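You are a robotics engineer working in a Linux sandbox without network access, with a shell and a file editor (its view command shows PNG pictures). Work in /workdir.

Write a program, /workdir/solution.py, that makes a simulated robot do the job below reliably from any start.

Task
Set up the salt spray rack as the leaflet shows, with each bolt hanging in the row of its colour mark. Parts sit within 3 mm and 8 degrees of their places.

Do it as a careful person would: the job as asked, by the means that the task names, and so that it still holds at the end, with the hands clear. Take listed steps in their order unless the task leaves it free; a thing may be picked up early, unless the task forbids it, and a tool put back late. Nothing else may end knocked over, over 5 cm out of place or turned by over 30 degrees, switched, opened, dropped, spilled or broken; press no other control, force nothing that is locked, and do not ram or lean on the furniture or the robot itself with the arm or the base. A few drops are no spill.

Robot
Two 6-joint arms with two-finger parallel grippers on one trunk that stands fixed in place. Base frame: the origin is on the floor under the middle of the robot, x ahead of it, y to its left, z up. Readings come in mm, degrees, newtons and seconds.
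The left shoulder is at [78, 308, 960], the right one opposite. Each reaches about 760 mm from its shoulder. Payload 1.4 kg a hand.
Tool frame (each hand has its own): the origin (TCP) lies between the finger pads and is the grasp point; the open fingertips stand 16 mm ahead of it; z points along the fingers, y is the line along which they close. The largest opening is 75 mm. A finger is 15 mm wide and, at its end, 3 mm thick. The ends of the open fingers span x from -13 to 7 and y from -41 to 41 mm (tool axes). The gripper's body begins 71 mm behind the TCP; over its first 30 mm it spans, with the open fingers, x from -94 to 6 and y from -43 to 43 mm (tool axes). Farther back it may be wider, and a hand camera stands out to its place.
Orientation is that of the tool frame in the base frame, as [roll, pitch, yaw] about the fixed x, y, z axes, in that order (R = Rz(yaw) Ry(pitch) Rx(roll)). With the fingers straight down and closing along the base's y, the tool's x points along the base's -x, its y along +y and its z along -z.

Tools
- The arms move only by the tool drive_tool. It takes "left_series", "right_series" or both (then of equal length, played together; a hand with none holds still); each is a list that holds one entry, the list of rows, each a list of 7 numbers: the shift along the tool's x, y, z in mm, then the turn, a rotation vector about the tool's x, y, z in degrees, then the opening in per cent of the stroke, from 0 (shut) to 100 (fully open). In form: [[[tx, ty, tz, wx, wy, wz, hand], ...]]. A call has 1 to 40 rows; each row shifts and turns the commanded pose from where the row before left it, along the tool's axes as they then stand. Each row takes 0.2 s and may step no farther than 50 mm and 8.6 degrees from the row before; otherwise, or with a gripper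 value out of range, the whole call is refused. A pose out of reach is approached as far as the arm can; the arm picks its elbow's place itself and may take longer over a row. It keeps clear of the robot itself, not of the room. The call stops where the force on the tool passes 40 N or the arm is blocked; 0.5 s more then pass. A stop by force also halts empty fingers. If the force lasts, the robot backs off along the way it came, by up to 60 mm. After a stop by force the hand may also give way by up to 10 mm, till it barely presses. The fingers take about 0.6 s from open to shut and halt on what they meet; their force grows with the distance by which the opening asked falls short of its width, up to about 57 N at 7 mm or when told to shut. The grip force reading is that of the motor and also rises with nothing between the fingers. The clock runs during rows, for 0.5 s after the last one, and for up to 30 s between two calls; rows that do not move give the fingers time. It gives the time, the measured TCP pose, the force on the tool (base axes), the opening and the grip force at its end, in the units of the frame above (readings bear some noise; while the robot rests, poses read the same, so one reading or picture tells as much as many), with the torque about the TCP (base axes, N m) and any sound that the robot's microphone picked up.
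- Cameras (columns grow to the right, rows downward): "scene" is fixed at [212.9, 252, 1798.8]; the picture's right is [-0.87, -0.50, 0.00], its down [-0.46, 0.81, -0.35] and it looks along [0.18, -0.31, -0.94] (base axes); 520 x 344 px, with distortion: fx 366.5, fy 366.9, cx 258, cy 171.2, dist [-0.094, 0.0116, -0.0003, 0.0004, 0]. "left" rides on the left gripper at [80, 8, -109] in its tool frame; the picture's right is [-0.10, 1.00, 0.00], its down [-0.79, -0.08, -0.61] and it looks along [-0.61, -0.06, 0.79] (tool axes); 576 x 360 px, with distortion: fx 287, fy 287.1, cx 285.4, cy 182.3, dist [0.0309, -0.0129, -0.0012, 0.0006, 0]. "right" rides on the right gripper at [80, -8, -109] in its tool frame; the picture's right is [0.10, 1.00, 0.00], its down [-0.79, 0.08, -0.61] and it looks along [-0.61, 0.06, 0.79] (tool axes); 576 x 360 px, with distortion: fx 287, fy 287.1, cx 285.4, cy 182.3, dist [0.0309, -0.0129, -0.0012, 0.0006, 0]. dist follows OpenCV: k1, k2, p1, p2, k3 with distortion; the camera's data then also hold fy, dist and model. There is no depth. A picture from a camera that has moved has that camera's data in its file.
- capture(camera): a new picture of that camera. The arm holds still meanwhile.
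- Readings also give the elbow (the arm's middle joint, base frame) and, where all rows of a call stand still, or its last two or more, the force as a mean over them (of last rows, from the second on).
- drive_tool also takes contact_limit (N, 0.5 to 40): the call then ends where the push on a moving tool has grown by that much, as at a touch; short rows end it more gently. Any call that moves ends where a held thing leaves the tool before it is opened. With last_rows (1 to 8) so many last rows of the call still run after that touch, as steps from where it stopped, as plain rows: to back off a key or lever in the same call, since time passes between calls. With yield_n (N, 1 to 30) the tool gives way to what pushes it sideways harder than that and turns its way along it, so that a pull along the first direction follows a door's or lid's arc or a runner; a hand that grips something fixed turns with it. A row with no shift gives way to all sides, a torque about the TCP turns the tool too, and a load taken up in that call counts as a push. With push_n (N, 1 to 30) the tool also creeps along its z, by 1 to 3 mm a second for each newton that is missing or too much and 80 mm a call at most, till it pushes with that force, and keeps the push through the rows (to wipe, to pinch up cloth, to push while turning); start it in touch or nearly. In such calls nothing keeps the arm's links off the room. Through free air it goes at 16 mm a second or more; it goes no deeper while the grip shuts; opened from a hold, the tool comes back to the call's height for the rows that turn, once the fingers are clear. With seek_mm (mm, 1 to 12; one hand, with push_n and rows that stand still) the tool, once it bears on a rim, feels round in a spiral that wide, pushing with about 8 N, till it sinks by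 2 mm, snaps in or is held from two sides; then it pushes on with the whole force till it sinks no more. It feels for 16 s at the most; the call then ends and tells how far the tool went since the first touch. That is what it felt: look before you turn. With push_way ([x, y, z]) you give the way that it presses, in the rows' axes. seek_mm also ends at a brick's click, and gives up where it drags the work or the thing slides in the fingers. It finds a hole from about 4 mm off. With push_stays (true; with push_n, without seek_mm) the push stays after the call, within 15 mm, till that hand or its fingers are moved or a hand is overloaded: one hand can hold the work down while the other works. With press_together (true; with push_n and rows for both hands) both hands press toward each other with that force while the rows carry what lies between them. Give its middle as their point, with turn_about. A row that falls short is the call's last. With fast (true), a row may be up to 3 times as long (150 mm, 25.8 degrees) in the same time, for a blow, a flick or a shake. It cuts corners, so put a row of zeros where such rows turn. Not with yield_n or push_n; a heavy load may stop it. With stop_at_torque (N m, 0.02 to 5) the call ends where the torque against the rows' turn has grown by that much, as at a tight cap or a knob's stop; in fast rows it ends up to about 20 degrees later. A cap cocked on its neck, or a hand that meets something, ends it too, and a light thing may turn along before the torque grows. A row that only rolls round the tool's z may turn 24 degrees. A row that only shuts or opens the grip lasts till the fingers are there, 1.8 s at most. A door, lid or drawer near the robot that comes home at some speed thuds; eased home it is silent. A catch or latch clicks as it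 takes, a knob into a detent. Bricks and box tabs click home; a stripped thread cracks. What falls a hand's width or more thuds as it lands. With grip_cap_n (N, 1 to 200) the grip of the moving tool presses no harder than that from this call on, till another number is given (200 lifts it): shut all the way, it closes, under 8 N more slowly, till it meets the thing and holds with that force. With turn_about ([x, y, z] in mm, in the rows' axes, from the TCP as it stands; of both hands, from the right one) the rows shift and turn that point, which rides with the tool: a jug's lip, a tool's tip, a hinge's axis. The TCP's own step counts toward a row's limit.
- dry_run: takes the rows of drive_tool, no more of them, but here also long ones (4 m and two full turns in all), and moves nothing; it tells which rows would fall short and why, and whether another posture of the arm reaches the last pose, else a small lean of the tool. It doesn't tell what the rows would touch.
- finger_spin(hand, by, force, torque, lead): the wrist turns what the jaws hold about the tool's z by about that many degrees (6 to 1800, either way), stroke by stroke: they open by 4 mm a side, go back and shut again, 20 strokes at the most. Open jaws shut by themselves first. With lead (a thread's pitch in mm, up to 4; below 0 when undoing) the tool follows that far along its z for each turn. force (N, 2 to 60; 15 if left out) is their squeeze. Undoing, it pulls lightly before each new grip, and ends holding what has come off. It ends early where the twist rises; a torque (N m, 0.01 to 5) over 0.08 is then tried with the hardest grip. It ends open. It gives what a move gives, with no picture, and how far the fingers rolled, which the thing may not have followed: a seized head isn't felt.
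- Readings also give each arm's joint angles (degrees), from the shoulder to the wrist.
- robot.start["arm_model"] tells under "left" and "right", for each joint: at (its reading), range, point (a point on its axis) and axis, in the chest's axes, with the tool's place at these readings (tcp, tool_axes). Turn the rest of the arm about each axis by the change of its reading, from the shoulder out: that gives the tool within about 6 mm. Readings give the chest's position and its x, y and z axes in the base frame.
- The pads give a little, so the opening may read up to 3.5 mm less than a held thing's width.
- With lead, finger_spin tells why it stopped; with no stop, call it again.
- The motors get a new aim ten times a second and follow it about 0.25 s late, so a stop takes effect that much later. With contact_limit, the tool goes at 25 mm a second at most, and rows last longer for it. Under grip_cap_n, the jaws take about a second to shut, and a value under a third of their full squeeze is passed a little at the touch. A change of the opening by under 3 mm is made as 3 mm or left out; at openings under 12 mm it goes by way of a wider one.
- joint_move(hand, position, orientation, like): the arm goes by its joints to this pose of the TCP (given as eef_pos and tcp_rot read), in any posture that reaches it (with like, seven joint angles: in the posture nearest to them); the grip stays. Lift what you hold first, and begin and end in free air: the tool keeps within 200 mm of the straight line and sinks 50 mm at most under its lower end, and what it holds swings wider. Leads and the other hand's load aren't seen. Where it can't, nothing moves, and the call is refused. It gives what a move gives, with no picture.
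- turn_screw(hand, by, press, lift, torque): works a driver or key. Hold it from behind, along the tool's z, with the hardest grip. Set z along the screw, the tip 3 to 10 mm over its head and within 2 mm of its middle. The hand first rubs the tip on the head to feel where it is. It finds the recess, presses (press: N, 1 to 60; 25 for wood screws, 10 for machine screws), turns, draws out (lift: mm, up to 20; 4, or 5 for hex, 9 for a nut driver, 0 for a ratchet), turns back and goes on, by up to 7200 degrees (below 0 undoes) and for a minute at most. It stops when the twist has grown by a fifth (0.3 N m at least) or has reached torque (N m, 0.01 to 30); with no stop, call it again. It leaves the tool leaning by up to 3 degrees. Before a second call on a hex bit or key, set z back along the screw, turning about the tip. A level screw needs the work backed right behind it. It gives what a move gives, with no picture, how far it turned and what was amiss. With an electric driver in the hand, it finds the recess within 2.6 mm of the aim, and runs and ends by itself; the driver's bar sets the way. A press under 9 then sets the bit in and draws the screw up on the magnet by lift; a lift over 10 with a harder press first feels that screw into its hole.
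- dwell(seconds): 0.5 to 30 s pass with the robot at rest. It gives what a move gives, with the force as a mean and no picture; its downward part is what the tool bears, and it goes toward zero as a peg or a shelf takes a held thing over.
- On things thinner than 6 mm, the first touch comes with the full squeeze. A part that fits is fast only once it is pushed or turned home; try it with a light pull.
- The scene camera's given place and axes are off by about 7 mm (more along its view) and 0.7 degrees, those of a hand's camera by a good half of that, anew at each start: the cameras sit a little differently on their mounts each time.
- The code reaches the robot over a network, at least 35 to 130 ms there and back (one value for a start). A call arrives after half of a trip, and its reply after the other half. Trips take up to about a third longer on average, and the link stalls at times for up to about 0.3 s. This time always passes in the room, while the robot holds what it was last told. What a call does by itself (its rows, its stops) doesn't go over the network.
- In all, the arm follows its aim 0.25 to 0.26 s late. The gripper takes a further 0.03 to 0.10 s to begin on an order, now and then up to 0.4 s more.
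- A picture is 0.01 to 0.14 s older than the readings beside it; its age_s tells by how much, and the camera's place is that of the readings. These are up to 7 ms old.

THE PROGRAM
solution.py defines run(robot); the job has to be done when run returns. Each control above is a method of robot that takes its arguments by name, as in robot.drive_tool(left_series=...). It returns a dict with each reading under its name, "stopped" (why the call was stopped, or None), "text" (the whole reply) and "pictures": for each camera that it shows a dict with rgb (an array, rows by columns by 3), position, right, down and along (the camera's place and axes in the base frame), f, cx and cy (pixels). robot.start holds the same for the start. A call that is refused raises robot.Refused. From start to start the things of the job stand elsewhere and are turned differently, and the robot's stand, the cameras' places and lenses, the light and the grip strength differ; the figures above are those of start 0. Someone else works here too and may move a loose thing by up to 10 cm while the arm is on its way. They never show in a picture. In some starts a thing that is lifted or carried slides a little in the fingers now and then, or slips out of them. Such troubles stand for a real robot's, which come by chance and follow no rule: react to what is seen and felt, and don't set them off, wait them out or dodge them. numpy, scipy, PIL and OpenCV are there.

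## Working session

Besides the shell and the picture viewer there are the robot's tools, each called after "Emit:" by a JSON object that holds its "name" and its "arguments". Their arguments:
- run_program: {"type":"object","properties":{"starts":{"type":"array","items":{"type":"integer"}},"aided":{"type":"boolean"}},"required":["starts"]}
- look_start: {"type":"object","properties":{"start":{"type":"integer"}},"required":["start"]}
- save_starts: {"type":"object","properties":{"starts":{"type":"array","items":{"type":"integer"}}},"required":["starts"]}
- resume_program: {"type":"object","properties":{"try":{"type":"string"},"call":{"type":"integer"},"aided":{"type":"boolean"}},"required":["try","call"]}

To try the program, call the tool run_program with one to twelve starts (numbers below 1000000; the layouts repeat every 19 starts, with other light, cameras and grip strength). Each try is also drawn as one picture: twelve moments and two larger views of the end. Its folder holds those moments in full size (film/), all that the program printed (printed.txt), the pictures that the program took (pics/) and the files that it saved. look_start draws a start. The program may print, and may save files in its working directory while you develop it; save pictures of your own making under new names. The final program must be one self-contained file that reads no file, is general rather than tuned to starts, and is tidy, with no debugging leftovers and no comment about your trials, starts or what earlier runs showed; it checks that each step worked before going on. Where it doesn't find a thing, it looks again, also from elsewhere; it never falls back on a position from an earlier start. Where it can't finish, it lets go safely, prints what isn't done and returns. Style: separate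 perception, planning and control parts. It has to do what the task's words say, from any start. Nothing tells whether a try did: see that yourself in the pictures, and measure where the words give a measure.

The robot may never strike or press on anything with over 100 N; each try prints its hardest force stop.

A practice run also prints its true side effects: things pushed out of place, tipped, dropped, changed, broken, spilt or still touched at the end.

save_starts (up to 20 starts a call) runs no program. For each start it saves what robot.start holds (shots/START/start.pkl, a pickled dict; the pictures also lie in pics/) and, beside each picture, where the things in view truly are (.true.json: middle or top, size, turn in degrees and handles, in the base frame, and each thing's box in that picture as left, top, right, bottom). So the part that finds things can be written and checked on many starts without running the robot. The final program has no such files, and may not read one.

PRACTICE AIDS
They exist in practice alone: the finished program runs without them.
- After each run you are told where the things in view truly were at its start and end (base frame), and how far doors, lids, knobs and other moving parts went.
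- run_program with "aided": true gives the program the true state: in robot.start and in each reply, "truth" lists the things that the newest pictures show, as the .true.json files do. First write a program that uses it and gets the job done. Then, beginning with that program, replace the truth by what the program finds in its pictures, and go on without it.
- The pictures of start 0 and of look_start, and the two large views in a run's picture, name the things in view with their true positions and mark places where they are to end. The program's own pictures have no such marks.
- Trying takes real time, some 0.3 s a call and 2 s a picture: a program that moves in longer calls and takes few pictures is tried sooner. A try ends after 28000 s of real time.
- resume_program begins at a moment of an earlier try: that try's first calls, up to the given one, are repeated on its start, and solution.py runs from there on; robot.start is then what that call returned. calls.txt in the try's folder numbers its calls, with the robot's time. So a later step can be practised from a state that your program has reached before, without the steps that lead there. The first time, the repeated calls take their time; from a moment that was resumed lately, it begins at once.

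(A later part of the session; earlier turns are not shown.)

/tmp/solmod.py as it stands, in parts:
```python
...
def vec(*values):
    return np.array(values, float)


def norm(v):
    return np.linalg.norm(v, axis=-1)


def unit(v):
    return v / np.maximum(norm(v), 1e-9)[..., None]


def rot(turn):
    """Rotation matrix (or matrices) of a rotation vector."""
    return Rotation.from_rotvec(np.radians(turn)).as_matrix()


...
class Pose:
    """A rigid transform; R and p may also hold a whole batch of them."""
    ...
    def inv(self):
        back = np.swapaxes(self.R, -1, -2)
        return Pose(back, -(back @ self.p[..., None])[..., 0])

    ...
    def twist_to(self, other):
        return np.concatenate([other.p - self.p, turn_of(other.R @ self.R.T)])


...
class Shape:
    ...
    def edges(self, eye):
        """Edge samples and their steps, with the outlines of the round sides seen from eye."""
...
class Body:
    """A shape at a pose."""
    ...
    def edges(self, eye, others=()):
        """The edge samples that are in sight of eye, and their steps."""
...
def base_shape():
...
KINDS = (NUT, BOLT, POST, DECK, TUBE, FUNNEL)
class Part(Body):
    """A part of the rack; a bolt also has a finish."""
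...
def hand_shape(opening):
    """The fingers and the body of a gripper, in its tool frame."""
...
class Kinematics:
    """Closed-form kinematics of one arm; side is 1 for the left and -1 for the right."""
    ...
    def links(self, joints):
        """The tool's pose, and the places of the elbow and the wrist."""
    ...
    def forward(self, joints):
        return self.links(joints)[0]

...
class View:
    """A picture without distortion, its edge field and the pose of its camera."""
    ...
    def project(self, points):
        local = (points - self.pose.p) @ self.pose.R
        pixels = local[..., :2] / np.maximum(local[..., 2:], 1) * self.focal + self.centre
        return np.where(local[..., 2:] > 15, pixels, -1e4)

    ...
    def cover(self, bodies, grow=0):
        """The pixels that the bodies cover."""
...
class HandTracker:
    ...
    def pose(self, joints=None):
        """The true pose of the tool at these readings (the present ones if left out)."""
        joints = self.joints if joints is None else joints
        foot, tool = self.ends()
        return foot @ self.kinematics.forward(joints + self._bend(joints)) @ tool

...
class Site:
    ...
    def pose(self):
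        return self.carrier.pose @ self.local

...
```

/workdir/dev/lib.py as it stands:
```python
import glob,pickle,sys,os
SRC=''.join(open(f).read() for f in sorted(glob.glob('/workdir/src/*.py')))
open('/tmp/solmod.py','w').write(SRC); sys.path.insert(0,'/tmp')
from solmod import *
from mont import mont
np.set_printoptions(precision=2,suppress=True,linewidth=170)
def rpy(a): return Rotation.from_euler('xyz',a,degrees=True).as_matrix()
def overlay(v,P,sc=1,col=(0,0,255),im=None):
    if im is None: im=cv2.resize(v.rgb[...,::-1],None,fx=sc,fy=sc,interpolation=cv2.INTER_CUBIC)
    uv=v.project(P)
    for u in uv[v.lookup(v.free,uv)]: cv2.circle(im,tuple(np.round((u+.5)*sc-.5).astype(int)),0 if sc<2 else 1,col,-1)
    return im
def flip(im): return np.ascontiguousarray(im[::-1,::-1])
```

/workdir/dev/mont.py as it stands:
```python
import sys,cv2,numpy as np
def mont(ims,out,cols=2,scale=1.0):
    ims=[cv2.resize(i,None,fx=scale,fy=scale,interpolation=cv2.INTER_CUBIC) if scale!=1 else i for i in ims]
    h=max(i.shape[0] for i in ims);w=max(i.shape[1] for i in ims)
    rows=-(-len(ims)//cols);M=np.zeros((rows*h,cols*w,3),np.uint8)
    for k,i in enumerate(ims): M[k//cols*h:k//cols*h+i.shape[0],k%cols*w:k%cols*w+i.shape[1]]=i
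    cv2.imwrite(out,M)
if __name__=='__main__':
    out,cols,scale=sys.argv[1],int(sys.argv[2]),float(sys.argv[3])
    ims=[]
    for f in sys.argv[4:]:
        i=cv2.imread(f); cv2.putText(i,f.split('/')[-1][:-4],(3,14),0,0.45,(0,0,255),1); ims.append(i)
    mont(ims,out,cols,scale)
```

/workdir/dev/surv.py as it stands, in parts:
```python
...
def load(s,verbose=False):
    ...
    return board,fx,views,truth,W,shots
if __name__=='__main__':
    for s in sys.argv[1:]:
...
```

View /workdir/v/a.png

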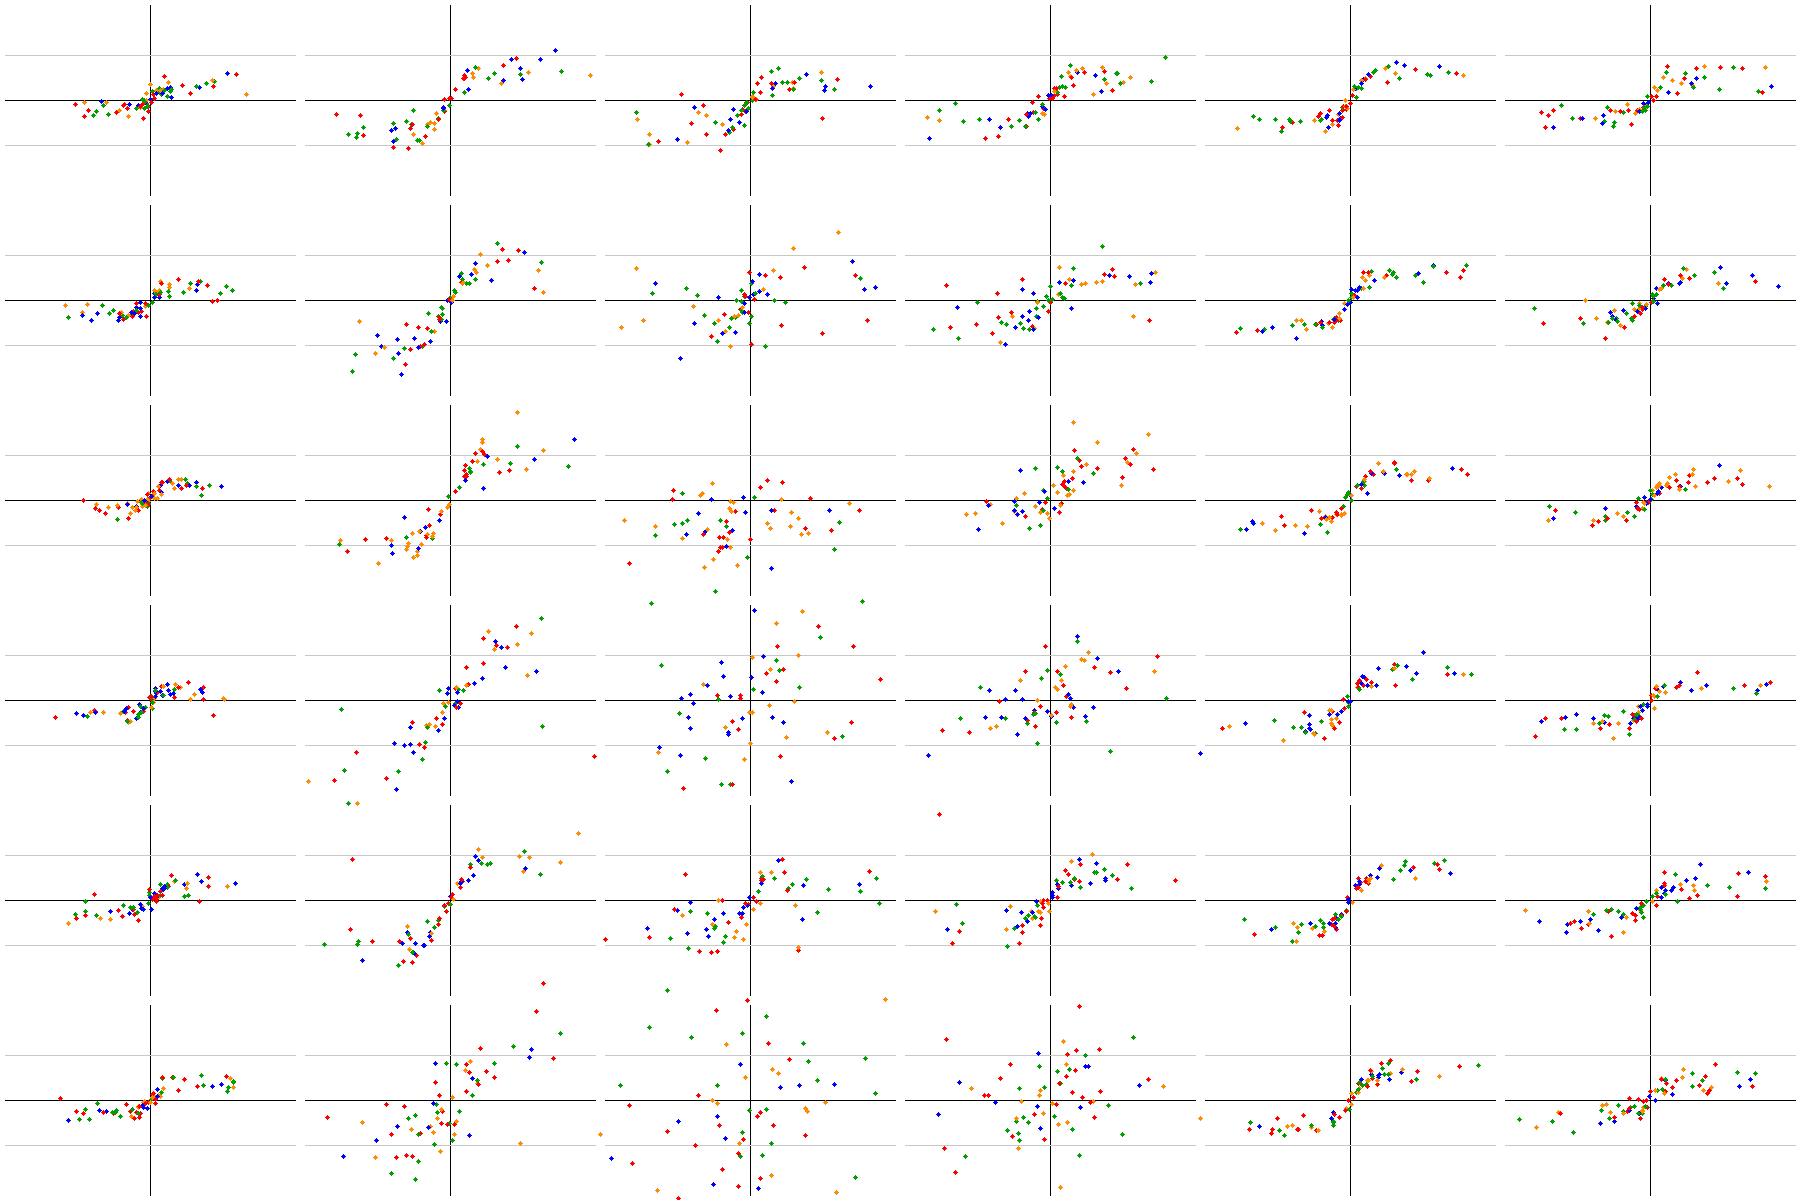

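```bash
cd /workdir/dev; cat > j3.py <<'E'
from lib import *
log=pickle.load(open('../runs/010_start1/ex.pkl','rb'))
for b in (3,):
    L=log[b*71:(b+1)*71]; K=Kinematics(1 if L[0][0]=='left' else -1)
    q=np.array([l[3] for l in L]); c=np.array([L[0][1]]+[l[2][-1] for l in L[1:]]); qr=np.array([np.delete(l[4],2) for l in L])
    for i in range(1,45):
        e=K.forward(q[i]).twist_to(K.forward(c[i])); R=rot([0,0,35*K.side])
        print(i,len(L[i][2])-1,'step',(c[i]-c[i-1])[1:4],'moved',(qr[i]-qr[i-1])[1:4],'err',(c[i]-qr[i])[1:4],'cart',e[:3]@R,(e[3:]@R)[1].round(2), 'dt',round(L[i][5]-L[i-1][5],1))
E
python j3.py
```

```text
1 2 step [-0.53  0.54  0.  ] moved [0.1 0.2 0.1] err [-0.29 -0.27  0.27] cart [ 0.24 -1.34  4.21] -0.35 dt 1.2
2 1 step [-1.23  4.33  2.19] moved [-1.   4.5  1.9] err [-0.52 -0.44  0.56] cart [0.07 2.57 6.93] -0.43 dt 1.0
3 5 step [ 2.32 -1.86 -0.57] moved [ 0.5 -1.7  0.4] err [ 1.3  -0.6  -0.41] cart [ 2.04  0.37 -8.56] 0.25 dt 1.8
4 5 step [ 2.17 -1.77 -0.94] moved [ 2.9 -2.6 -0.6] err [ 0.57  0.23 -0.75] cart [ 1.48  1.34 -5.93] 0.02 dt 1.7
5 3 step [-1.73  0.   -2.83] moved [ 0.3 -0.3 -3. ] err [-1.47  0.53 -0.58] cart [ 2.65 -4.96 12.5 ] -1.5 dt 1.4
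6 2 step [-4.36  0.81  0.46] moved [-4.1 -0.2  0.1] err [-1.73  1.54 -0.22] cart [-2.88  0.14  8.48] -0.46 dt 1.2
7 1 step [ 4.47 -0.45  0.65] moved [ 1.2  2.2 -0.1] err [ 1.55 -1.11  0.53] cart [  0.03  -4.73 -10.  ] 1.02 dt 1.2
8 1 step [-0.89 -4.97  0.  ] moved [ 0.2 -4.7  0.4] err [ 0.45 -1.38  0.13] cart [ 3.33 -0.76  4.29] -0.82 dt 1.0
9 3 step [ 0.    0.   -0.71] moved [ 0.2 -1.3 -0.3] err [ 0.25 -0.08 -0.28] cart [ 1.02 -4.47 -1.85] -0.08 dt 1.4
10 2 step [3.03 0.   1.59] moved [1.8 1.  0.4] err [ 1.48 -1.08  0.91] cart [ -1.95   0.69 -10.82] 1.4 dt 1.2
11 3 step [-1.24  2.03  0.57] moved [ 0.4 -0.2  2.2] err [-0.16  1.15 -0.72] cart [-1.09  1.84 -3.81] 0.32 dt 1.4
12 1 step [-0.94  0.45 -3.81] moved [-0.1  1.1 -4. ] err [-1.    0.49 -0.54] cart [ 1.47 -3.61  8.06] -1.06 dt 1.0
13 1 step [-1.48  0.    1.2 ] moved [-0.8  0.2  0.2] err [-1.67  0.29  0.46] cart [-1.53 -2.99 13.75] -0.82 dt 1.0
14 2 step [ 3.53 -1.58  3.84] moved [ 0.7 -0.7  3.6] err [ 1.16 -0.59  0.7 ] cart [-2.   -3.51 -8.83] 1.17 dt 1.3
15 2 step [-1.96  3.69  0.  ] moved [-0.2  3.8  0. ] err [-0.6 -0.7  0.7] cart [0.56 1.85 8.43] -0.51 dt 1.2
16 5 step [0.49 2.07 1.15] moved [-0.3  1.7  1. ] err [ 0.19 -0.32  0.85] cart [-2.25  2.12 -0.86] 0.69 dt 1.8
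17 5 step [-0.72 -0.56  0.  ] moved [ 0.1 -1.3  1. ] err [-0.64  0.42 -0.15] cart [-0.19  2.86  3.98] -0.34 dt 1.8
18 5 step [-0.77  0.   -0.43] moved [-0.2  0.2 -0.3] err [-1.2   0.22 -0.27] cart [ 2.02 -3.93 10.8 ] -1.24 dt 1.8
19 1 step [ 2.52 -0.54 -1.79] moved [ 0.4 -0.2 -2.1] err [ 0.92 -0.13  0.04] cart [-1.46 -3.13 -8.3 ] 0.84 dt 1.3
20 5 step [-0.64 -2.52  0.77] moved [ 0.5 -2.5  0.9] err [-0.22 -0.15 -0.09] cart [1.12 2.35 3.58] -0.4 dt 1.8
21 1 step [ 2.44  0.   -0.74] moved [ 1.  -0.1 -0.6] err [ 1.21 -0.05 -0.23] cart [ -1.31  -1.29 -12.09] 1.0 dt 1.0
22 1 step [-4.92  3.26  4.59] moved [-2.5  4.1  3.4] err [-1.2  -0.89  0.96] cart [ 1.12  1.16 14.63] -1.07 dt 1.0
23 5 step [ 1.48  0.   -2.91] moved [ 0.1 -0.2 -1.5] err [ 0.17 -0.69 -0.46] cart [ 4.28 -0.01  3.07] -0.99 dt 1.8
24 5 step [ 0.5  -0.94 -2.21] moved [ 0.5 -2.2 -2.1] err [ 0.17  0.57 -0.56] cart [-0.15  0.23 -4.58] 0.26 dt 1.8
25 1 step [-0.62 -1.6   0.  ] moved [ 0.1 -1.2 -0.3] err [-0.55  0.17 -0.26] cart [0.9  2.48 5.03] -0.57 dt 1.0
26 2 step [ 1.19  0.   -2.22] moved [ 0.1 -0.4 -2.1] err [ 0.54  0.57 -0.38] cart [-1.31  1.72 -8.03] 0.63 dt 1.2
27 1 step [-4.95  4.28  3.72] moved [-2.6  4.4  3. ] err [-1.81  0.45  0.33] cart [-0.54  1.01 14.54] -1.1 dt 1.0
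28 3 step [ 3.1  -4.01  0.  ] moved [ 0.8 -4.4  0.8] err [ 0.49  0.84 -0.47] cart [-1.23 -1.94 -8.7 ] 0.75 dt 1.4
29 2 step [-0.74  1.02  0.  ] moved [-0.2  1.9 -0.5] err [-0.05 -0.04  0.03] cart [0.09 4.45 0.94] -0.09 dt 1.2
30 1 step [ 1.42 -0.42 -0.87] moved [ 0.1 -0.1 -0.2] err [ 1.27 -0.36 -0.64] cart [ 2.34  2.64 -8.9 ] 0.24 dt 1.0
31 1 step [-1.14 -2.    2.24] moved [-0.1 -0.4  0.9] err [ 0.23 -1.96  0.7 ] cart [ 3.57 -4.21  8.  ] -0.97 dt 1.0
32 2 step [ 0.    3.43 -1.89] moved [ 0.   2.2 -1.5] err [ 0.23 -0.73  0.3 ] cart [0.92 1.34 1.62] -0.12 dt 1.2
33 5 step [-2.11  0.   -1.81] moved [-0.8 -0.2 -1.6] err [-1.08 -0.53  0.09] cart [ 2.74 -4.98 14.37] -1.53 dt 1.8
34 5 step [ 0.91 -2.04  2.53] moved [-0.4 -1.2  1.9] err [ 0.23 -1.37  0.72] cart [ 1.5  -4.29  5.05] -0.44 dt 1.8
35 1 step [ 1.72  0.54 -1.64] moved [ 0.6 -0.1 -1.7] err [ 1.35 -0.74  0.78] cart [ -2.26   4.16 -10.36] 1.36 dt 1.0
36 3 step [-3.29 -2.34  4.02] moved [-0.4 -2.7  4.7] err [-1.54 -0.38  0.1 ] cart [ 1.69 -5.53 17.57] -1.81 dt 1.4
37 5 step [ 0.    0.   -1.02] moved [-0.6  0.  -0.5] err [-0.94 -0.38 -0.42] cart [ 3.27 -3.79 13.07] -1.81 dt 1.8
38 3 step [ 0.81  3.23 -0.48] moved [ 0.   1.5 -0.4] err [-0.13  1.35 -0.5 ] cart [-2.58  1.66 -6.16] 0.74 dt 1.4
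39 5 step [-2.08 -0.49 -1.26] moved [-1.3  1.4 -1.8] err [-0.91 -0.54  0.04] cart [ 1.82  2.78 11.92] -1.32 dt 1.8
40 5 step [ 0.74 -0.76 -4.87] moved [ 0.2 -2.  -3.6] err [-0.37  0.71 -1.23] cart [ 2.19 -1.55  1.41] -0.79 dt 1.8
41 2 step [ 3.09 -0.83  1.46] moved [ 1.4  0.3 -0.1] err [ 1.32 -0.42  0.34] cart [ -1.12   2.28 -11.45] 1.22 dt 1.2
42 5 step [-0.9   0.8   1.46] moved [ 0.5 -0.5  1.9] err [-0.08  0.88 -0.1 ] cart [-2.5   4.49 -3.92] 0.64 dt 1.8
43 3 step [ 3.84 -1.77 -2.6 ] moved [ 1.9  1.1 -3. ] err [ 1.86 -1.99  0.3 ] cart [ 3.15  2.43 -7.3 ] 0.2 dt 1.4
44 5 step [-0.49 -0.85  0.56] moved [ 1.  -3.1  1. ] err [ 0.37  0.26 -0.14] cart [-0.67 -1.18 -5.05] 0.52 dt 1.8
```

```bash
cd /workdir; for s in 1 2; do echo == $s; grep -v "^    look\|found\|reach \[" runs/009_start$s/printed.txt | awk '/STEP a post/{p=1} p' | grep -v "^STEP\|inspect" | cut -c1-150 | tail -n +$([ $s = 1 ] && echo 28 || echo 1) | head -70; done
```

```text
== 1
      seen [ 0.73  0.1   6.49 -0.04  0.02 -0.31]
    down 0.0 [ 0.69 -1.91  0.92 -0.55 -0.36 -0.08] [7.4, -5.4, 2.0]
    refit post 0.59 76 [ 0.3  -0.06  0.25  0.43  0.64 -0.01]
    placed [0.84 0.77]
  hop 0.7 direct 0.7 arm 1 [58.  6.  0. 16.  0.] 20 goal
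    refit post 0.43 71 [ 0.28  0.48 -0.13 -0.21 -0.14 -0.03]
    at grip [-2.86  0.05  1.81] [-0.05  0.57  0.22]
    at grip [2.27 0.45 0.77] [ 0.03 -0.13 -0.06]
    at grip [ 0.29 -0.07  0.12] [-0.04  0.06  0.03]
    gripped 14.6 57.0
    refit base 0.64 161 [-0.11  0.08  0.03  0.    0.    0.09]
    hover [-0.84 -0.08 14.48 -0.08  0.31 -0.3 ]
    peck 0 [ 0.85 -0.99  1.3  -0.26  0.    0.19] lead [0. 0. 0. 0. 0. 0.] [7.2, -3.0, 0.3]
    down 0.0 [ 1.12 -0.9  -0.19 -0.12 -0.07  0.13] [6.8, -3.5, 0.2]
    refit post 0.47 70 [ 0.61  0.29 -0.57 -0.19 -0.13  0.01]
    placed [0.88 0.22]
  hop 0.9 direct 0.9 arm 1 [58.  6.  0. 16.  0.] 25 goal
    refit post 0.45 79 [-0.53  0.35 -0.2  -0.25  0.04 -0.06]
    at grip [0.03 0.06 0.75] [ 0.04 -0.09  0.18]
    gripped 14.9 57.4
    refit base 0.62 170 [-0.05 -0.06 -0.06  0.01  0.01 -0.07]
    hover [-3.3   1.86 11.9   0.74  0.59  0.25]
    peck 0 [-0.4  -4.11 11.02 -0.57 -0.32 -0.17] lead [0. 0. 0. 0. 0. 0.] [7.5, -8.7, 3.5]
      seen [ 0.31 -3.79 12.11 -0.61 -0.52 -0.1 ]
    peck 1 [-0.09  0.43  3.34 -0.11 -0.24 -0.23] lead [-0.16  1.9   0.    0.18  0.16  0.05] [9.2, -9.2, 3.7]
    down 0.0 [-0.1   0.4   2.85 -0.11 -0.19 -0.18] [5.9, -6.9, 4.1]
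    down 0.0 [ 0.11  0.67  2.13 -0.03 -0.12 -0.08] [5.3, -6.0, 5.4]
    down 0.0 [-0.88  0.01  2.05 -0.35 -0.41 -0.2 ] [2.8, -2.7, 5.7]
    refit post 0.4 79 [-0.53 -0.6  -0.02  0.49  0.82 -0.  ]
    placed [0.93 0.95]
  hop 0.2 direct 0.2 arm 1 [58.  6.  0. 16.  0.] 5 goal
    refit post 0.32 71 [-0.47 -0.07 -0.12 -0.64 -0.22 -0.14]
  trouble: the post is not where it was
== 2
  hop 0.1 direct 0.1 arm -1 [58.  6.  0. 16.  0.] 5 goal
  hop 0.3 direct 0.3 arm -1 [58.  6.  0. 16.  0.] 10 goal
  hop 0.7 direct 0.7 arm -1 [58.  6.  0. 16.  0.] 20 goal
  hop 1.3 direct 1.3 arm -1 [58.  6.  0. 16.  0.] 30 goal
    refit post 0.47 70 [-0.   -0.07  0.08  0.59 -0.14  0.03]
    at grip [-1.69  0.03  1.07] [0.12 0.3  0.01]
    gripped 14.7 52.0
    refit base 0.61 179 [-0.02 -0.24 -0.04 -0.    0.    0.04]
    hover [-0.76 -2.05 16.84 -0.01 -0.55 -0.01]
    peck 0 [ 2.72  0.7  12.72  0.02 -0.63 -0.12] lead [0. 0. 0. 0. 0. 0.] [6.7, 1.4, 7.0]
      seen [ 2.7  -0.01 13.05  0.02 -0.65 -0.17]
    peck 1 [ 2.07  0.43 12.97  0.3  -0.55 -0.01] lead [-1.35  0.01  0.   -0.01  0.2   0.09] [4.2, 2.3, 6.6]
      seen [ 1.87  0.72 13.09  0.34 -0.57  0.  ]
    peck 2 [-0.99  0.17  9.22 -0.02  0.14  0.1 ] lead [-2.28 -0.35  0.   -0.11  0.37  0.09] [0.8, -0.6, 3.0]
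      seen [ 0.15 -0.42  9.04  0.04 -0.4   0.06]
    peck 3 [-0.21 -0.12 10.9  -0.02  0.1   0.04] lead [-2.36 -0.14  0.   -0.12  0.49  0.06] [1.4, 0.5, 3.4]
      seen [-0.09 -0.35 10.74  0.01  0.03  0.05]
    peck 4 [-0.05 -0.57 10.72 -0.36 -0.1   0.21] lead [-2.31  0.03  0.   -0.12  0.48  0.04] [-1.7, -2.3, 3.7]
      seen [-0.12 -0.29 10.87 -0.28 -0.12  0.21]
    peck 5 [-0.35  0.45  8.78 -0.25 -0.21 -0.14] lead [-2.25  0.18  0.   -0.04  0.51 -0.07] [0.1, 0.2, 2.5]
      seen [ 0.18 -0.49  8.85 -0.29 -0.33 -0.21]
    peck 6 [-0.24  0.32 10.8  -0.24  0.11  0.15] lead [-2.34  0.42  0.    0.05  0.61  0.04] [3.1, 0.7, 3.6]
      seen [-0.08 -0.34 10.66 -0.28  0.19  0.04]
    peck 7 [-0.8  -0.23  5.71 -0.11  0.04 -0.06] lead [-2.3   0.59  0.    0.13  0.55  0.01] [-0.3, 0.4, 1.8]
    down 0.0 [-0.34 -0.21  3.73 -0.04 -0.14  0.05] [-0.9, 0.1, 2.9]
    down 0.0 [-0.15 -0.31  3.52 -0.07 -0.05 -0.05] [3.0, 0.6, 4.8]
    down 0.0 [ 0.03 -0.3   3.44 -0.01 -0.23 -0.05] [6.2, 2.2, 6.6]
    refit post 0.36 61 [ 0.13 -0.6  -0.03  0.34 -0.11 -0.02]
    placed [0.82 0.35]
  hop 0.3 direct 0.3 arm -1 [58.  6.  0. 16.  0.] 10 goal
  hop 0.2 direct 0.2 arm 1 [58.  6.  0. 16.  0.] 10 goal
  hop 0.3 direct 0.3 arm 1 [58.  6.  0. 16.  0.] 10 goal
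    refit post 0.29 76 [ 1.29 -1.06 -0.03  0.06  0.38 -0.04]
  trouble: the post is not where it was
  hop 0.3 direct 0.3 arm -1 [58.  6.  0. 16.  0.] 10 goal
  hop 0.3 direct 0.3 arm 1 [58.  6.  0. 16.  0.] 10 goal
    refit post 0.35 74 [ 0.17 -0.53 -0.08 -0.54 -0.06 -0.05]
    at grip [-0.92  0.13 -0.05] [ 0.12  0.27 -0.11]
    gripped 14.7 51.8
    refit base 0.55 324 [ 0.06 -0.07 -0.03  0.01  0.01  0.03]
    hover [-0.06  1.65 16.58  0.11 -0.13  0.  ]
    peck 0 [ 0.1  -0.81  1.85  0.17  0.34  0.19] lead [0. 0. 0. 0. 0. 0.] [-0.1, -0.2, 1.2]
    down 0.0 [ 0.84 -0.51 -0.4   0.11  0.19  0.07] [5.0, -4.7, -0.4]
    refit post 0.29 66 [ 0.35 -0.03 -0.5  -0.21 -0.21  0.03]
  trouble: the post does not show where it was set down
  hop 0.3 direct 0.3 arm -1 [58.  6.  0. 16.  0.] 10 goal
    refit post 0.47 76 [ 0.18 -0.29  0.1  -0.05  0.02  0.04]
    at grip [0.21 0.24 0.38] [-0.05 -0.07  0.18]
    gripped 14.5 52.2
    refit base 0.59 55 [ 0.03  0.03  0.01 -0.    0.   -0.  ]
    hover [ 5.9   3.53 21.72  1.07 -1.09 -0.14]
    peck 0 [ 5.09  4.49  9.15  0.77 -0.82  0.04] lead [0. 0. 0. 0. 0. 0.] [-4.3, -3.1, 2.8]
      seen [ 5.59  4.02  9.73  0.81 -0.85 -0.1 ]
    peck 1 [ 2.01  0.38  8.12  0.27 -0.4  -0.06] lead [-2.   -2.    0.   -0.24  0.26  0.05] [5.0, 2.1, 3.5]
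      seen [ 0.94  0.38  8.01  0.04  0.03 -0.1 ]
    peck 2 [ 2.88  1.83  9.64  0.56 -0.69  0.12] lead [-2.47 -2.19  0.   -0.26  0.25  0.1 ] [4.6, 3.2, 5.2]
      seen [ 3.21  1.92 10.1   0.7  -0.98  0.09]
    peck 3 [ 2.46  0.85  8.95  0.51 -0.51  0.01] lead [-4.07 -3.15  0.   -0.47  0.54  0.06] [1.9, 1.8, 3.4]
      seen [ 2.32  1.05  8.99  0.58 -0.69  0.04]
    peck 4 [-0.34  0.77  3.11  0.1  -0.19  0.05] lead [-5.23 -3.68  0.   -0.64  0.75  0.04] [-4.0, -3.5, 1.2]
    down 0.0 [ 0.31  0.65  2.61  0.24 -0.2   0.07] [-2.0, -0.9, 1.2]
    down 0.0 [ 0.68  0.43  0.4   0.17 -0.26  0.06] [3.7, 3.3, 4.8]
    refit post 0.42 74 [-0.19 -0.18  0.48  0.21 -0.32  0.03]
    placed [0.7  0.38]
  hop 0.6 direct 0.6 arm 1 [58.  6.  0. 16.  0.] 20 goal
    refit post 0.45 79 [ 1.37 -0.98 -0.08  0.05  0.22  0.04]
    at grip [-2.92  0.19  0.2 ] [ 0.03  0.62 -0.24]
    at grip [-1.12 -0.13  0.16] [ 0.01  0.52 -0.12]
    gripped 14.7 52.7
    refit base 0.6 176 [-0.06 -0.09 -0.15  0.01  0.02 -0.22]
```

```bash
cd /workdir; cat > dev/show.py <<'E'
from lib import *
KN={k.name:k for k in KINDS}
def load(run,n):
    d=pickle.load(open(f'/workdir/runs/{run}/v{n:03d}.pkl','rb'))
    v=View(dict(rgb=cv2.imdecode(d['rgb'],1),f=d['focal'][0],fy=d['focal'][1],cx=d['centre'][0],cy=d['centre'][1],right=d['R'][:,0],down=d['R'][:,1],along=d['R'][:,2],position=d['p']))
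    v.mount=Pose(*d['mount']); v.tool=v.pose@v.mount.inv(); v.opening=d['opening']; v.board=Pose(*d['board'])
    v.free&=~v.cover([Body(hand_shape(d['opening']),v.tool)],3)
    v.parts=[Part(KN[n],Pose(R,p)) for n,R,p in d['parts']]
    return v
def crop(v,bodies,centre=None,half=(70,70),sc=4,both=True):
    raw=cv2.resize(v.rgb[...,::-1],None,fx=sc,fy=sc,interpolation=cv2.INTER_CUBIC); im=raw.copy()
    for b in bodies: overlay(v,b.edges(v.pose.p)[0],sc,im=im)
    c=v.project(v.tool(vec(0,0,30)) if centre is None else centre).astype(int)
    c=np.clip(c,half,np.array([576,360])-half)
    cut=lambda a:flip(a[(c[1]-half[1])*sc:(c[1]+half[1])*sc,(c[0]-half[0])*sc:(c[0]+half[0])*sc])
    return np.vstack([cut(raw),cut(im)]) if both else cut(im)
if __name__=='__main__':
    run=sys.argv[1]; ims=[]; full='-f' in sys.argv
    for n in [int(a) for a in sys.argv[2:] if a[0]!='-']:
        v=load(run,n); bodies=v.parts+[Body(base_shape(),v.board)]
        if full:
            im=cv2.resize(v.rgb[...,::-1],None,fx=1.,fy=1.)
            if '-r' not in sys.argv:
                for b in bodies: overlay(v,b.edges(v.pose.p)[0],1,im=im)
            im=flip(im)
        else: im=crop(v,bodies,half=(45,55))
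        cv2.putText(im,str(n),(4,18),0,.6,(0,255,255),2); ims.append(im)
    k=3 if full else 5
    while len(ims)%k and len(ims)>k: ims.append(0*ims[0])
    cv2.imwrite('/workdir/v/a.png',np.vstack([np.hstack(ims[i:i+k]) for i in range(0,len(ims),k)]))
E
grep -n "look\|STEP\|refit post\|inspect\|trouble" runs/009_start2/printed.txt | awk '/STEP a post/{p=1} p' | cut -c1-150 | head -48
```

```text
100:STEP a post (44.0, -28.0, 758.0)
105:    look 33 r t 196.6 0.59 330 [ 1.77 -0.51 -1.6  -0.27 -0.13 -0.01]
106:    refit post 0.47 70 [-0.   -0.07  0.08  0.59 -0.14  0.03]
110:    look 34 r t 200.9 0.56 311 [-0.11 -0.26 -0.14 -0.09  0.05 -0.04]
111:    inspect 0.44 0.47 49 [-0.68  0.11  0.03 -0.19 -0.83  0.03] [-0.88  0.08 -0.68 -0.2  -1.61  0.11]
114:    look 35 r t 203.6 0.58 321 [-0.01  0.32 -0.1   0.03  0.06  0.07]
115:    inspect 0.29 0.47 49 [-0.7  -0.35 -0.06  0.25 -0.56 -0.02] [-3.42 -0.27  1.54 -0.02 -6.45  0.14]
117:    look 36 r t 209.9 0.59 293 [ 0.24 -0.53 -0.23 -0.02 -0.04  0.15]
118:    inspect 0.35 0.37 42 [-0.57 -0.02  0.01 -0.   -0.57  0.  ] [ 1.6   0.02  0.73 -0.1   1.33 -0.01]
122:    look 37 r t 212.6 0.58 269 [-0.   -0.67  0.37 -0.01  0.   -0.06]
123:    inspect 0.37 0.39 42 [ 0.02 -0.02  0.04  0.   -0.02  0.  ] [-0.24 -0.    0.72 -0.01  0.13 -0.  ]
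126:    look 38 r t 215.4 0.59 273 [-0.2   0.25  0.13  0.05  0.03  0.01]
127:    inspect 0.39 0.39 40 [-0.03 -0.03  0.02  0.01 -0.04  0.  ] [-0.32 -0.02  0.69  0.02  0.12  0.  ]
130:    look 39 r t 218.2 0.59 267 [ 0.46 -0.68 -0.23 -0.09 -0.05 -0.05]
131:    inspect 0.34 0.35 40 [-0.64  0.03 -0.08 -0.02 -0.51 -0.01] [-1.08  0.06  0.4  -0.02 -0.52 -0.  ]
134:    look 40 r t 221.2 0.59 276 [ 0.02 -0.27 -0.16 -0.01 -0.02 -0.  ]
135:    inspect 0.35 0.36 40 [-0.09  0.03 -0.01 -0.03 -0.06 -0.01] [-0.41  0.06  0.7  -0.03  0.13 -0.01]
138:    look 41 r t 224.0 0.58 277 [-0.1   0.19  0.16  0.06  0.   -0.  ]
139:    inspect 0.37 0.37 40 [-0.03  0.01  0.01 -0.01 -0.03 -0.  ] [-0.31  0.02  0.67 -0.01  0.16 -0.  ]
142:    look 42 r t 226.8 0.59 268 [ 0.37 -0.9   0.05 -0.04 -0.04 -0.07]
143:    inspect 0.36 0.36 40 [-0.11 -0.02 -0.02  0.03 -0.08  0.  ] [-0.34 -0.03  0.47  0.07  0.05  0.02]
146:    look 43 r t 229.8 0.59 276 [ 0.24 -0.61 -0.14 -0.03 -0.01 -0.1 ]
147:    inspect 0.36 0.37 40 [ 0.09  0.01  0.01 -0.02  0.09 -0.  ] [-0.14  0.04  0.66 -0.03  0.3  -0.01]
153:    look 44 r t 239.0 0.62 326 [ 0.27  0.89 -0.19  0.14 -0.07  0.16]
154:    refit post 0.36 61 [ 0.13 -0.6  -0.03  0.34 -0.11 -0.02]
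156:STEP a post (44.0, 122.0, 758.0)
160:    look 45 l t 246.9 0.56 830 [ 0.45 -0.36 -0.09  0.11 -0.02  0.06]
161:    refit post 0.29 76 [ 1.29 -1.06 -0.03  0.06  0.38 -0.04]
162:  trouble: the post is not where it was
163:STEP a post (44.0, 122.0, 758.0)
164:    look 46 l t 252.4 0.58 380 [ 1.25 -2.88  0.57  0.03  0.01 -0.44]
165:    look 47 l t 254.8 0.62 491 [-0.69  0.48 -1.47 -0.16  0.17 -0.01]
166:    look 48 l t 257.1 0.55 280 [-1.16  1.11 -0.11  0.14  0.32  0.03]
167:    look 49 l t 261.6 0.55 370 [ 0.27 -0.33  0.53  0.01 -0.05 -0.04]
168:    look 50 l t 264.0 0.54 801 [-0.01  0.   -0.03  0.07 -0.03  0.25]
169:STEP a post (44.0, 122.0, 758.0)
172:    look 51 l t 272.0 0.59 597 [-0.03 -0.01  0.18 -0.09  0.05  0.03]
173:    refit post 0.35 74 [ 0.17 -0.53 -0.08 -0.54 -0.06 -0.05]
177:    look 52 l t 276.4 0.61 501 [-0.18  0.4  -0.03  0.06  0.01 -0.04]
178:    inspect 0.26 0.3 55 [ 0.29  0.08  0.   -0.22 -0.33  0.03] [-4.89  0.13  1.54 -0.13 -3.97  0.05]
180:    look 53 l t 278.3 0.59 569 [-1.18 -0.39 -0.44  0.02  0.25 -0.13]
181:    inspect 0.4 0.42 55 [-0.65  0.04  0.12 -0.01 -0.61 -0.  ] [-1.66  0.14  2.06 -0.05  0.02  0.01]
184:    look 54 l t 285.8 0.56 657 [-0.94  1.15 -1.22  0.2  -0.    0.03]
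185:    inspect 0.28 0.32 55 [-0.16  0.11 -0.01 -0.04 -0.09  0.  ] [ 2.5  -0.57  1.36  0.45  3.99 -0.4 ]
190:    look 55 l t 292.1 0.56 687 [-0.58  0.09 -0.18  0.02 -0.04 -0.01]
191:    refit post 0.29 66 [ 0.35 -0.03 -0.5  -0.21 -0.21  0.03]
192:  trouble: the post does not show where it was set down
193:STEP a post (44.0, 122.0, 758.0)
```

```bash
cd /workdir/dev; python show.py 009_start2 34 35 40 45 55
```

```text
(no output)
```

View /workdir/v/a.png

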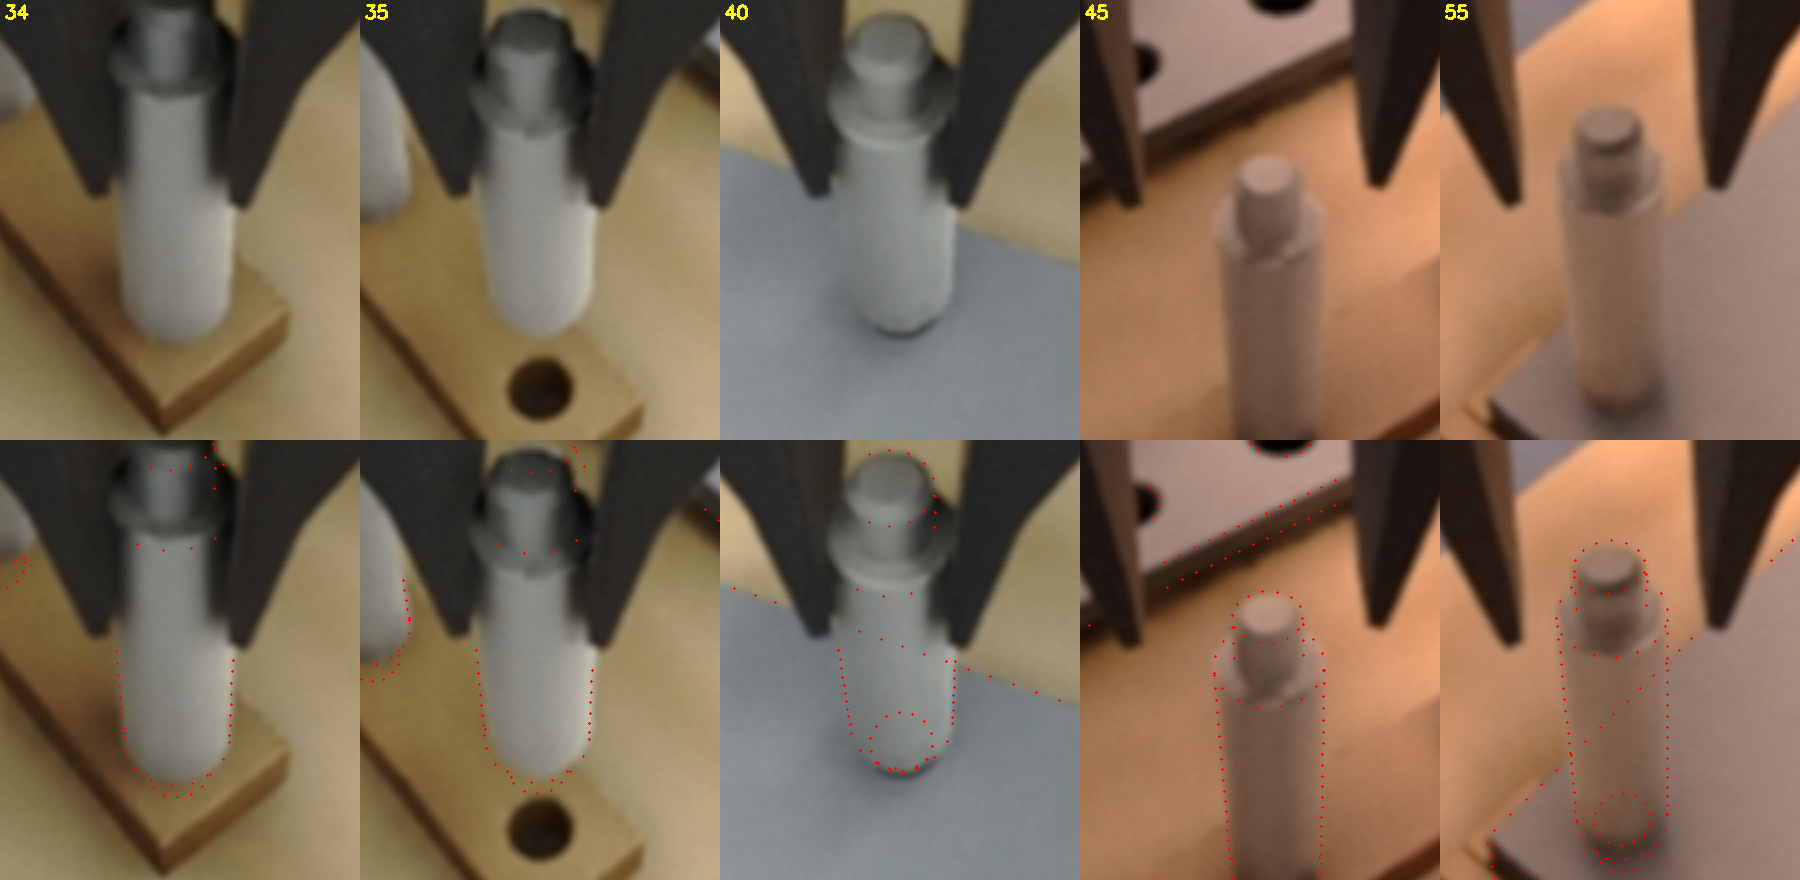

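```bash
cd /workdir/dev; cat > j4.py <<'E'
from lib import *
for blocks in ((0,4),(1,),(2,),(3,5)):
  X=[];Y=[]
  for s in (1,2):
    log=pickle.load(open(f'../runs/010_start{s}/ex.pkl','rb'))
    for b in blocks:
        L=log[b*71:(b+1)*71]; K=Kinematics(1 if L[0][0]=='left' else -1); R=rot([0,0,35*K.side])
        q=np.array([(l[3]+np.delete(l[4],2))/2 for l in L]); c=np.array([L[0][1]]+[l[2][-1] for l in L[1:]])
        def span(j): return norm(K.links(j)[2]-K.foot-20*unit((K.links(j)[2]-K.foot)*[1,1,0]))
        sc=np.array([span(j) for j in c]); sq=np.array([span(j) for j in q])
        e=sc-sq
        for i in range(3,71):
            d=c[i]-c[i-1]; m=q[i]-q[i-1]; tw=K.forward(c[i-1]).twist_to(K.forward(c[i])); n=len(L[i][2])-1
            X.append([1,e[i-1],e[i-2],np.tanh(m[2]/.4),np.tanh(m[1]/.4),sc[i]-sc[i-1],d[1],d[3],d[0],d[4],d[5],abs(d[0]),abs(d[4]),d[1]/n,d[2]/n,d[0]**2,(tw[:3]@tw[:3])/1000]); Y.append(e[i])
  X=np.array(X);Y=np.array(Y); w=np.linalg.lstsq(X,Y,rcond=None)[0]; r=Y-X@w
  se=np.sqrt(np.diag(np.linalg.inv(X.T@X)))*r.std()
  print(blocks,'sd',Y.std().round(2),'res',r.std().round(2)); print(' w',w); print(' t',(w/se).round(0))
E
python j4.py
```

```text
(0, 4) sd 1.42 res 0.91
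 w [ 0.27  0.24 -0.01 -0.26 -0.56  0.14  0.24  0.02  0.02  0.07 -0.09 -0.22 -0.01  0.06 -0.03  0.04  0.29]
 t [ 2.  5. -0. -2. -4.  6.  3.  1.  0.  2. -3. -1. -0.  1. -0.  1.  2.]
(1,) sd 1.01 res 0.71
 w [ 0.16  0.39  0.13  0.24 -0.47  0.25  0.18 -0.05 -0.09 -0.03 -0.02  0.11  0.02 -0.24  0.26 -0.04 -0.39]
 t [ 1.  5.  2.  2. -3.  6.  2. -1. -2. -1. -1.  0.  0. -2.  2. -1. -2.]
(2,) sd 0.77 res 0.66
 w [ 0.25  0.47  0.06  0.44 -0.18  0.15 -0.03  0.07  0.06  0.06 -0.01  0.07  0.02  0.17 -0.01 -0.04  0.03]
 t [ 2.  5.  1.  3. -1.  2. -0.  2.  1.  2. -0.  0.  1.  2. -0. -0.  0.]
(3, 5) sd 1.0 res 0.69
 w [ 0.15  0.62  0.06  0.71 -0.31  0.28  0.15  0.03 -0.09 -0.04 -0.    0.07 -0.09 -0.07  0.05 -0.02 -0.02]
 t [ 2. 12.  1. 10. -4.  5.  3.  1. -3. -2. -0.  0. -2. -1.  1. -1. -0.]
```

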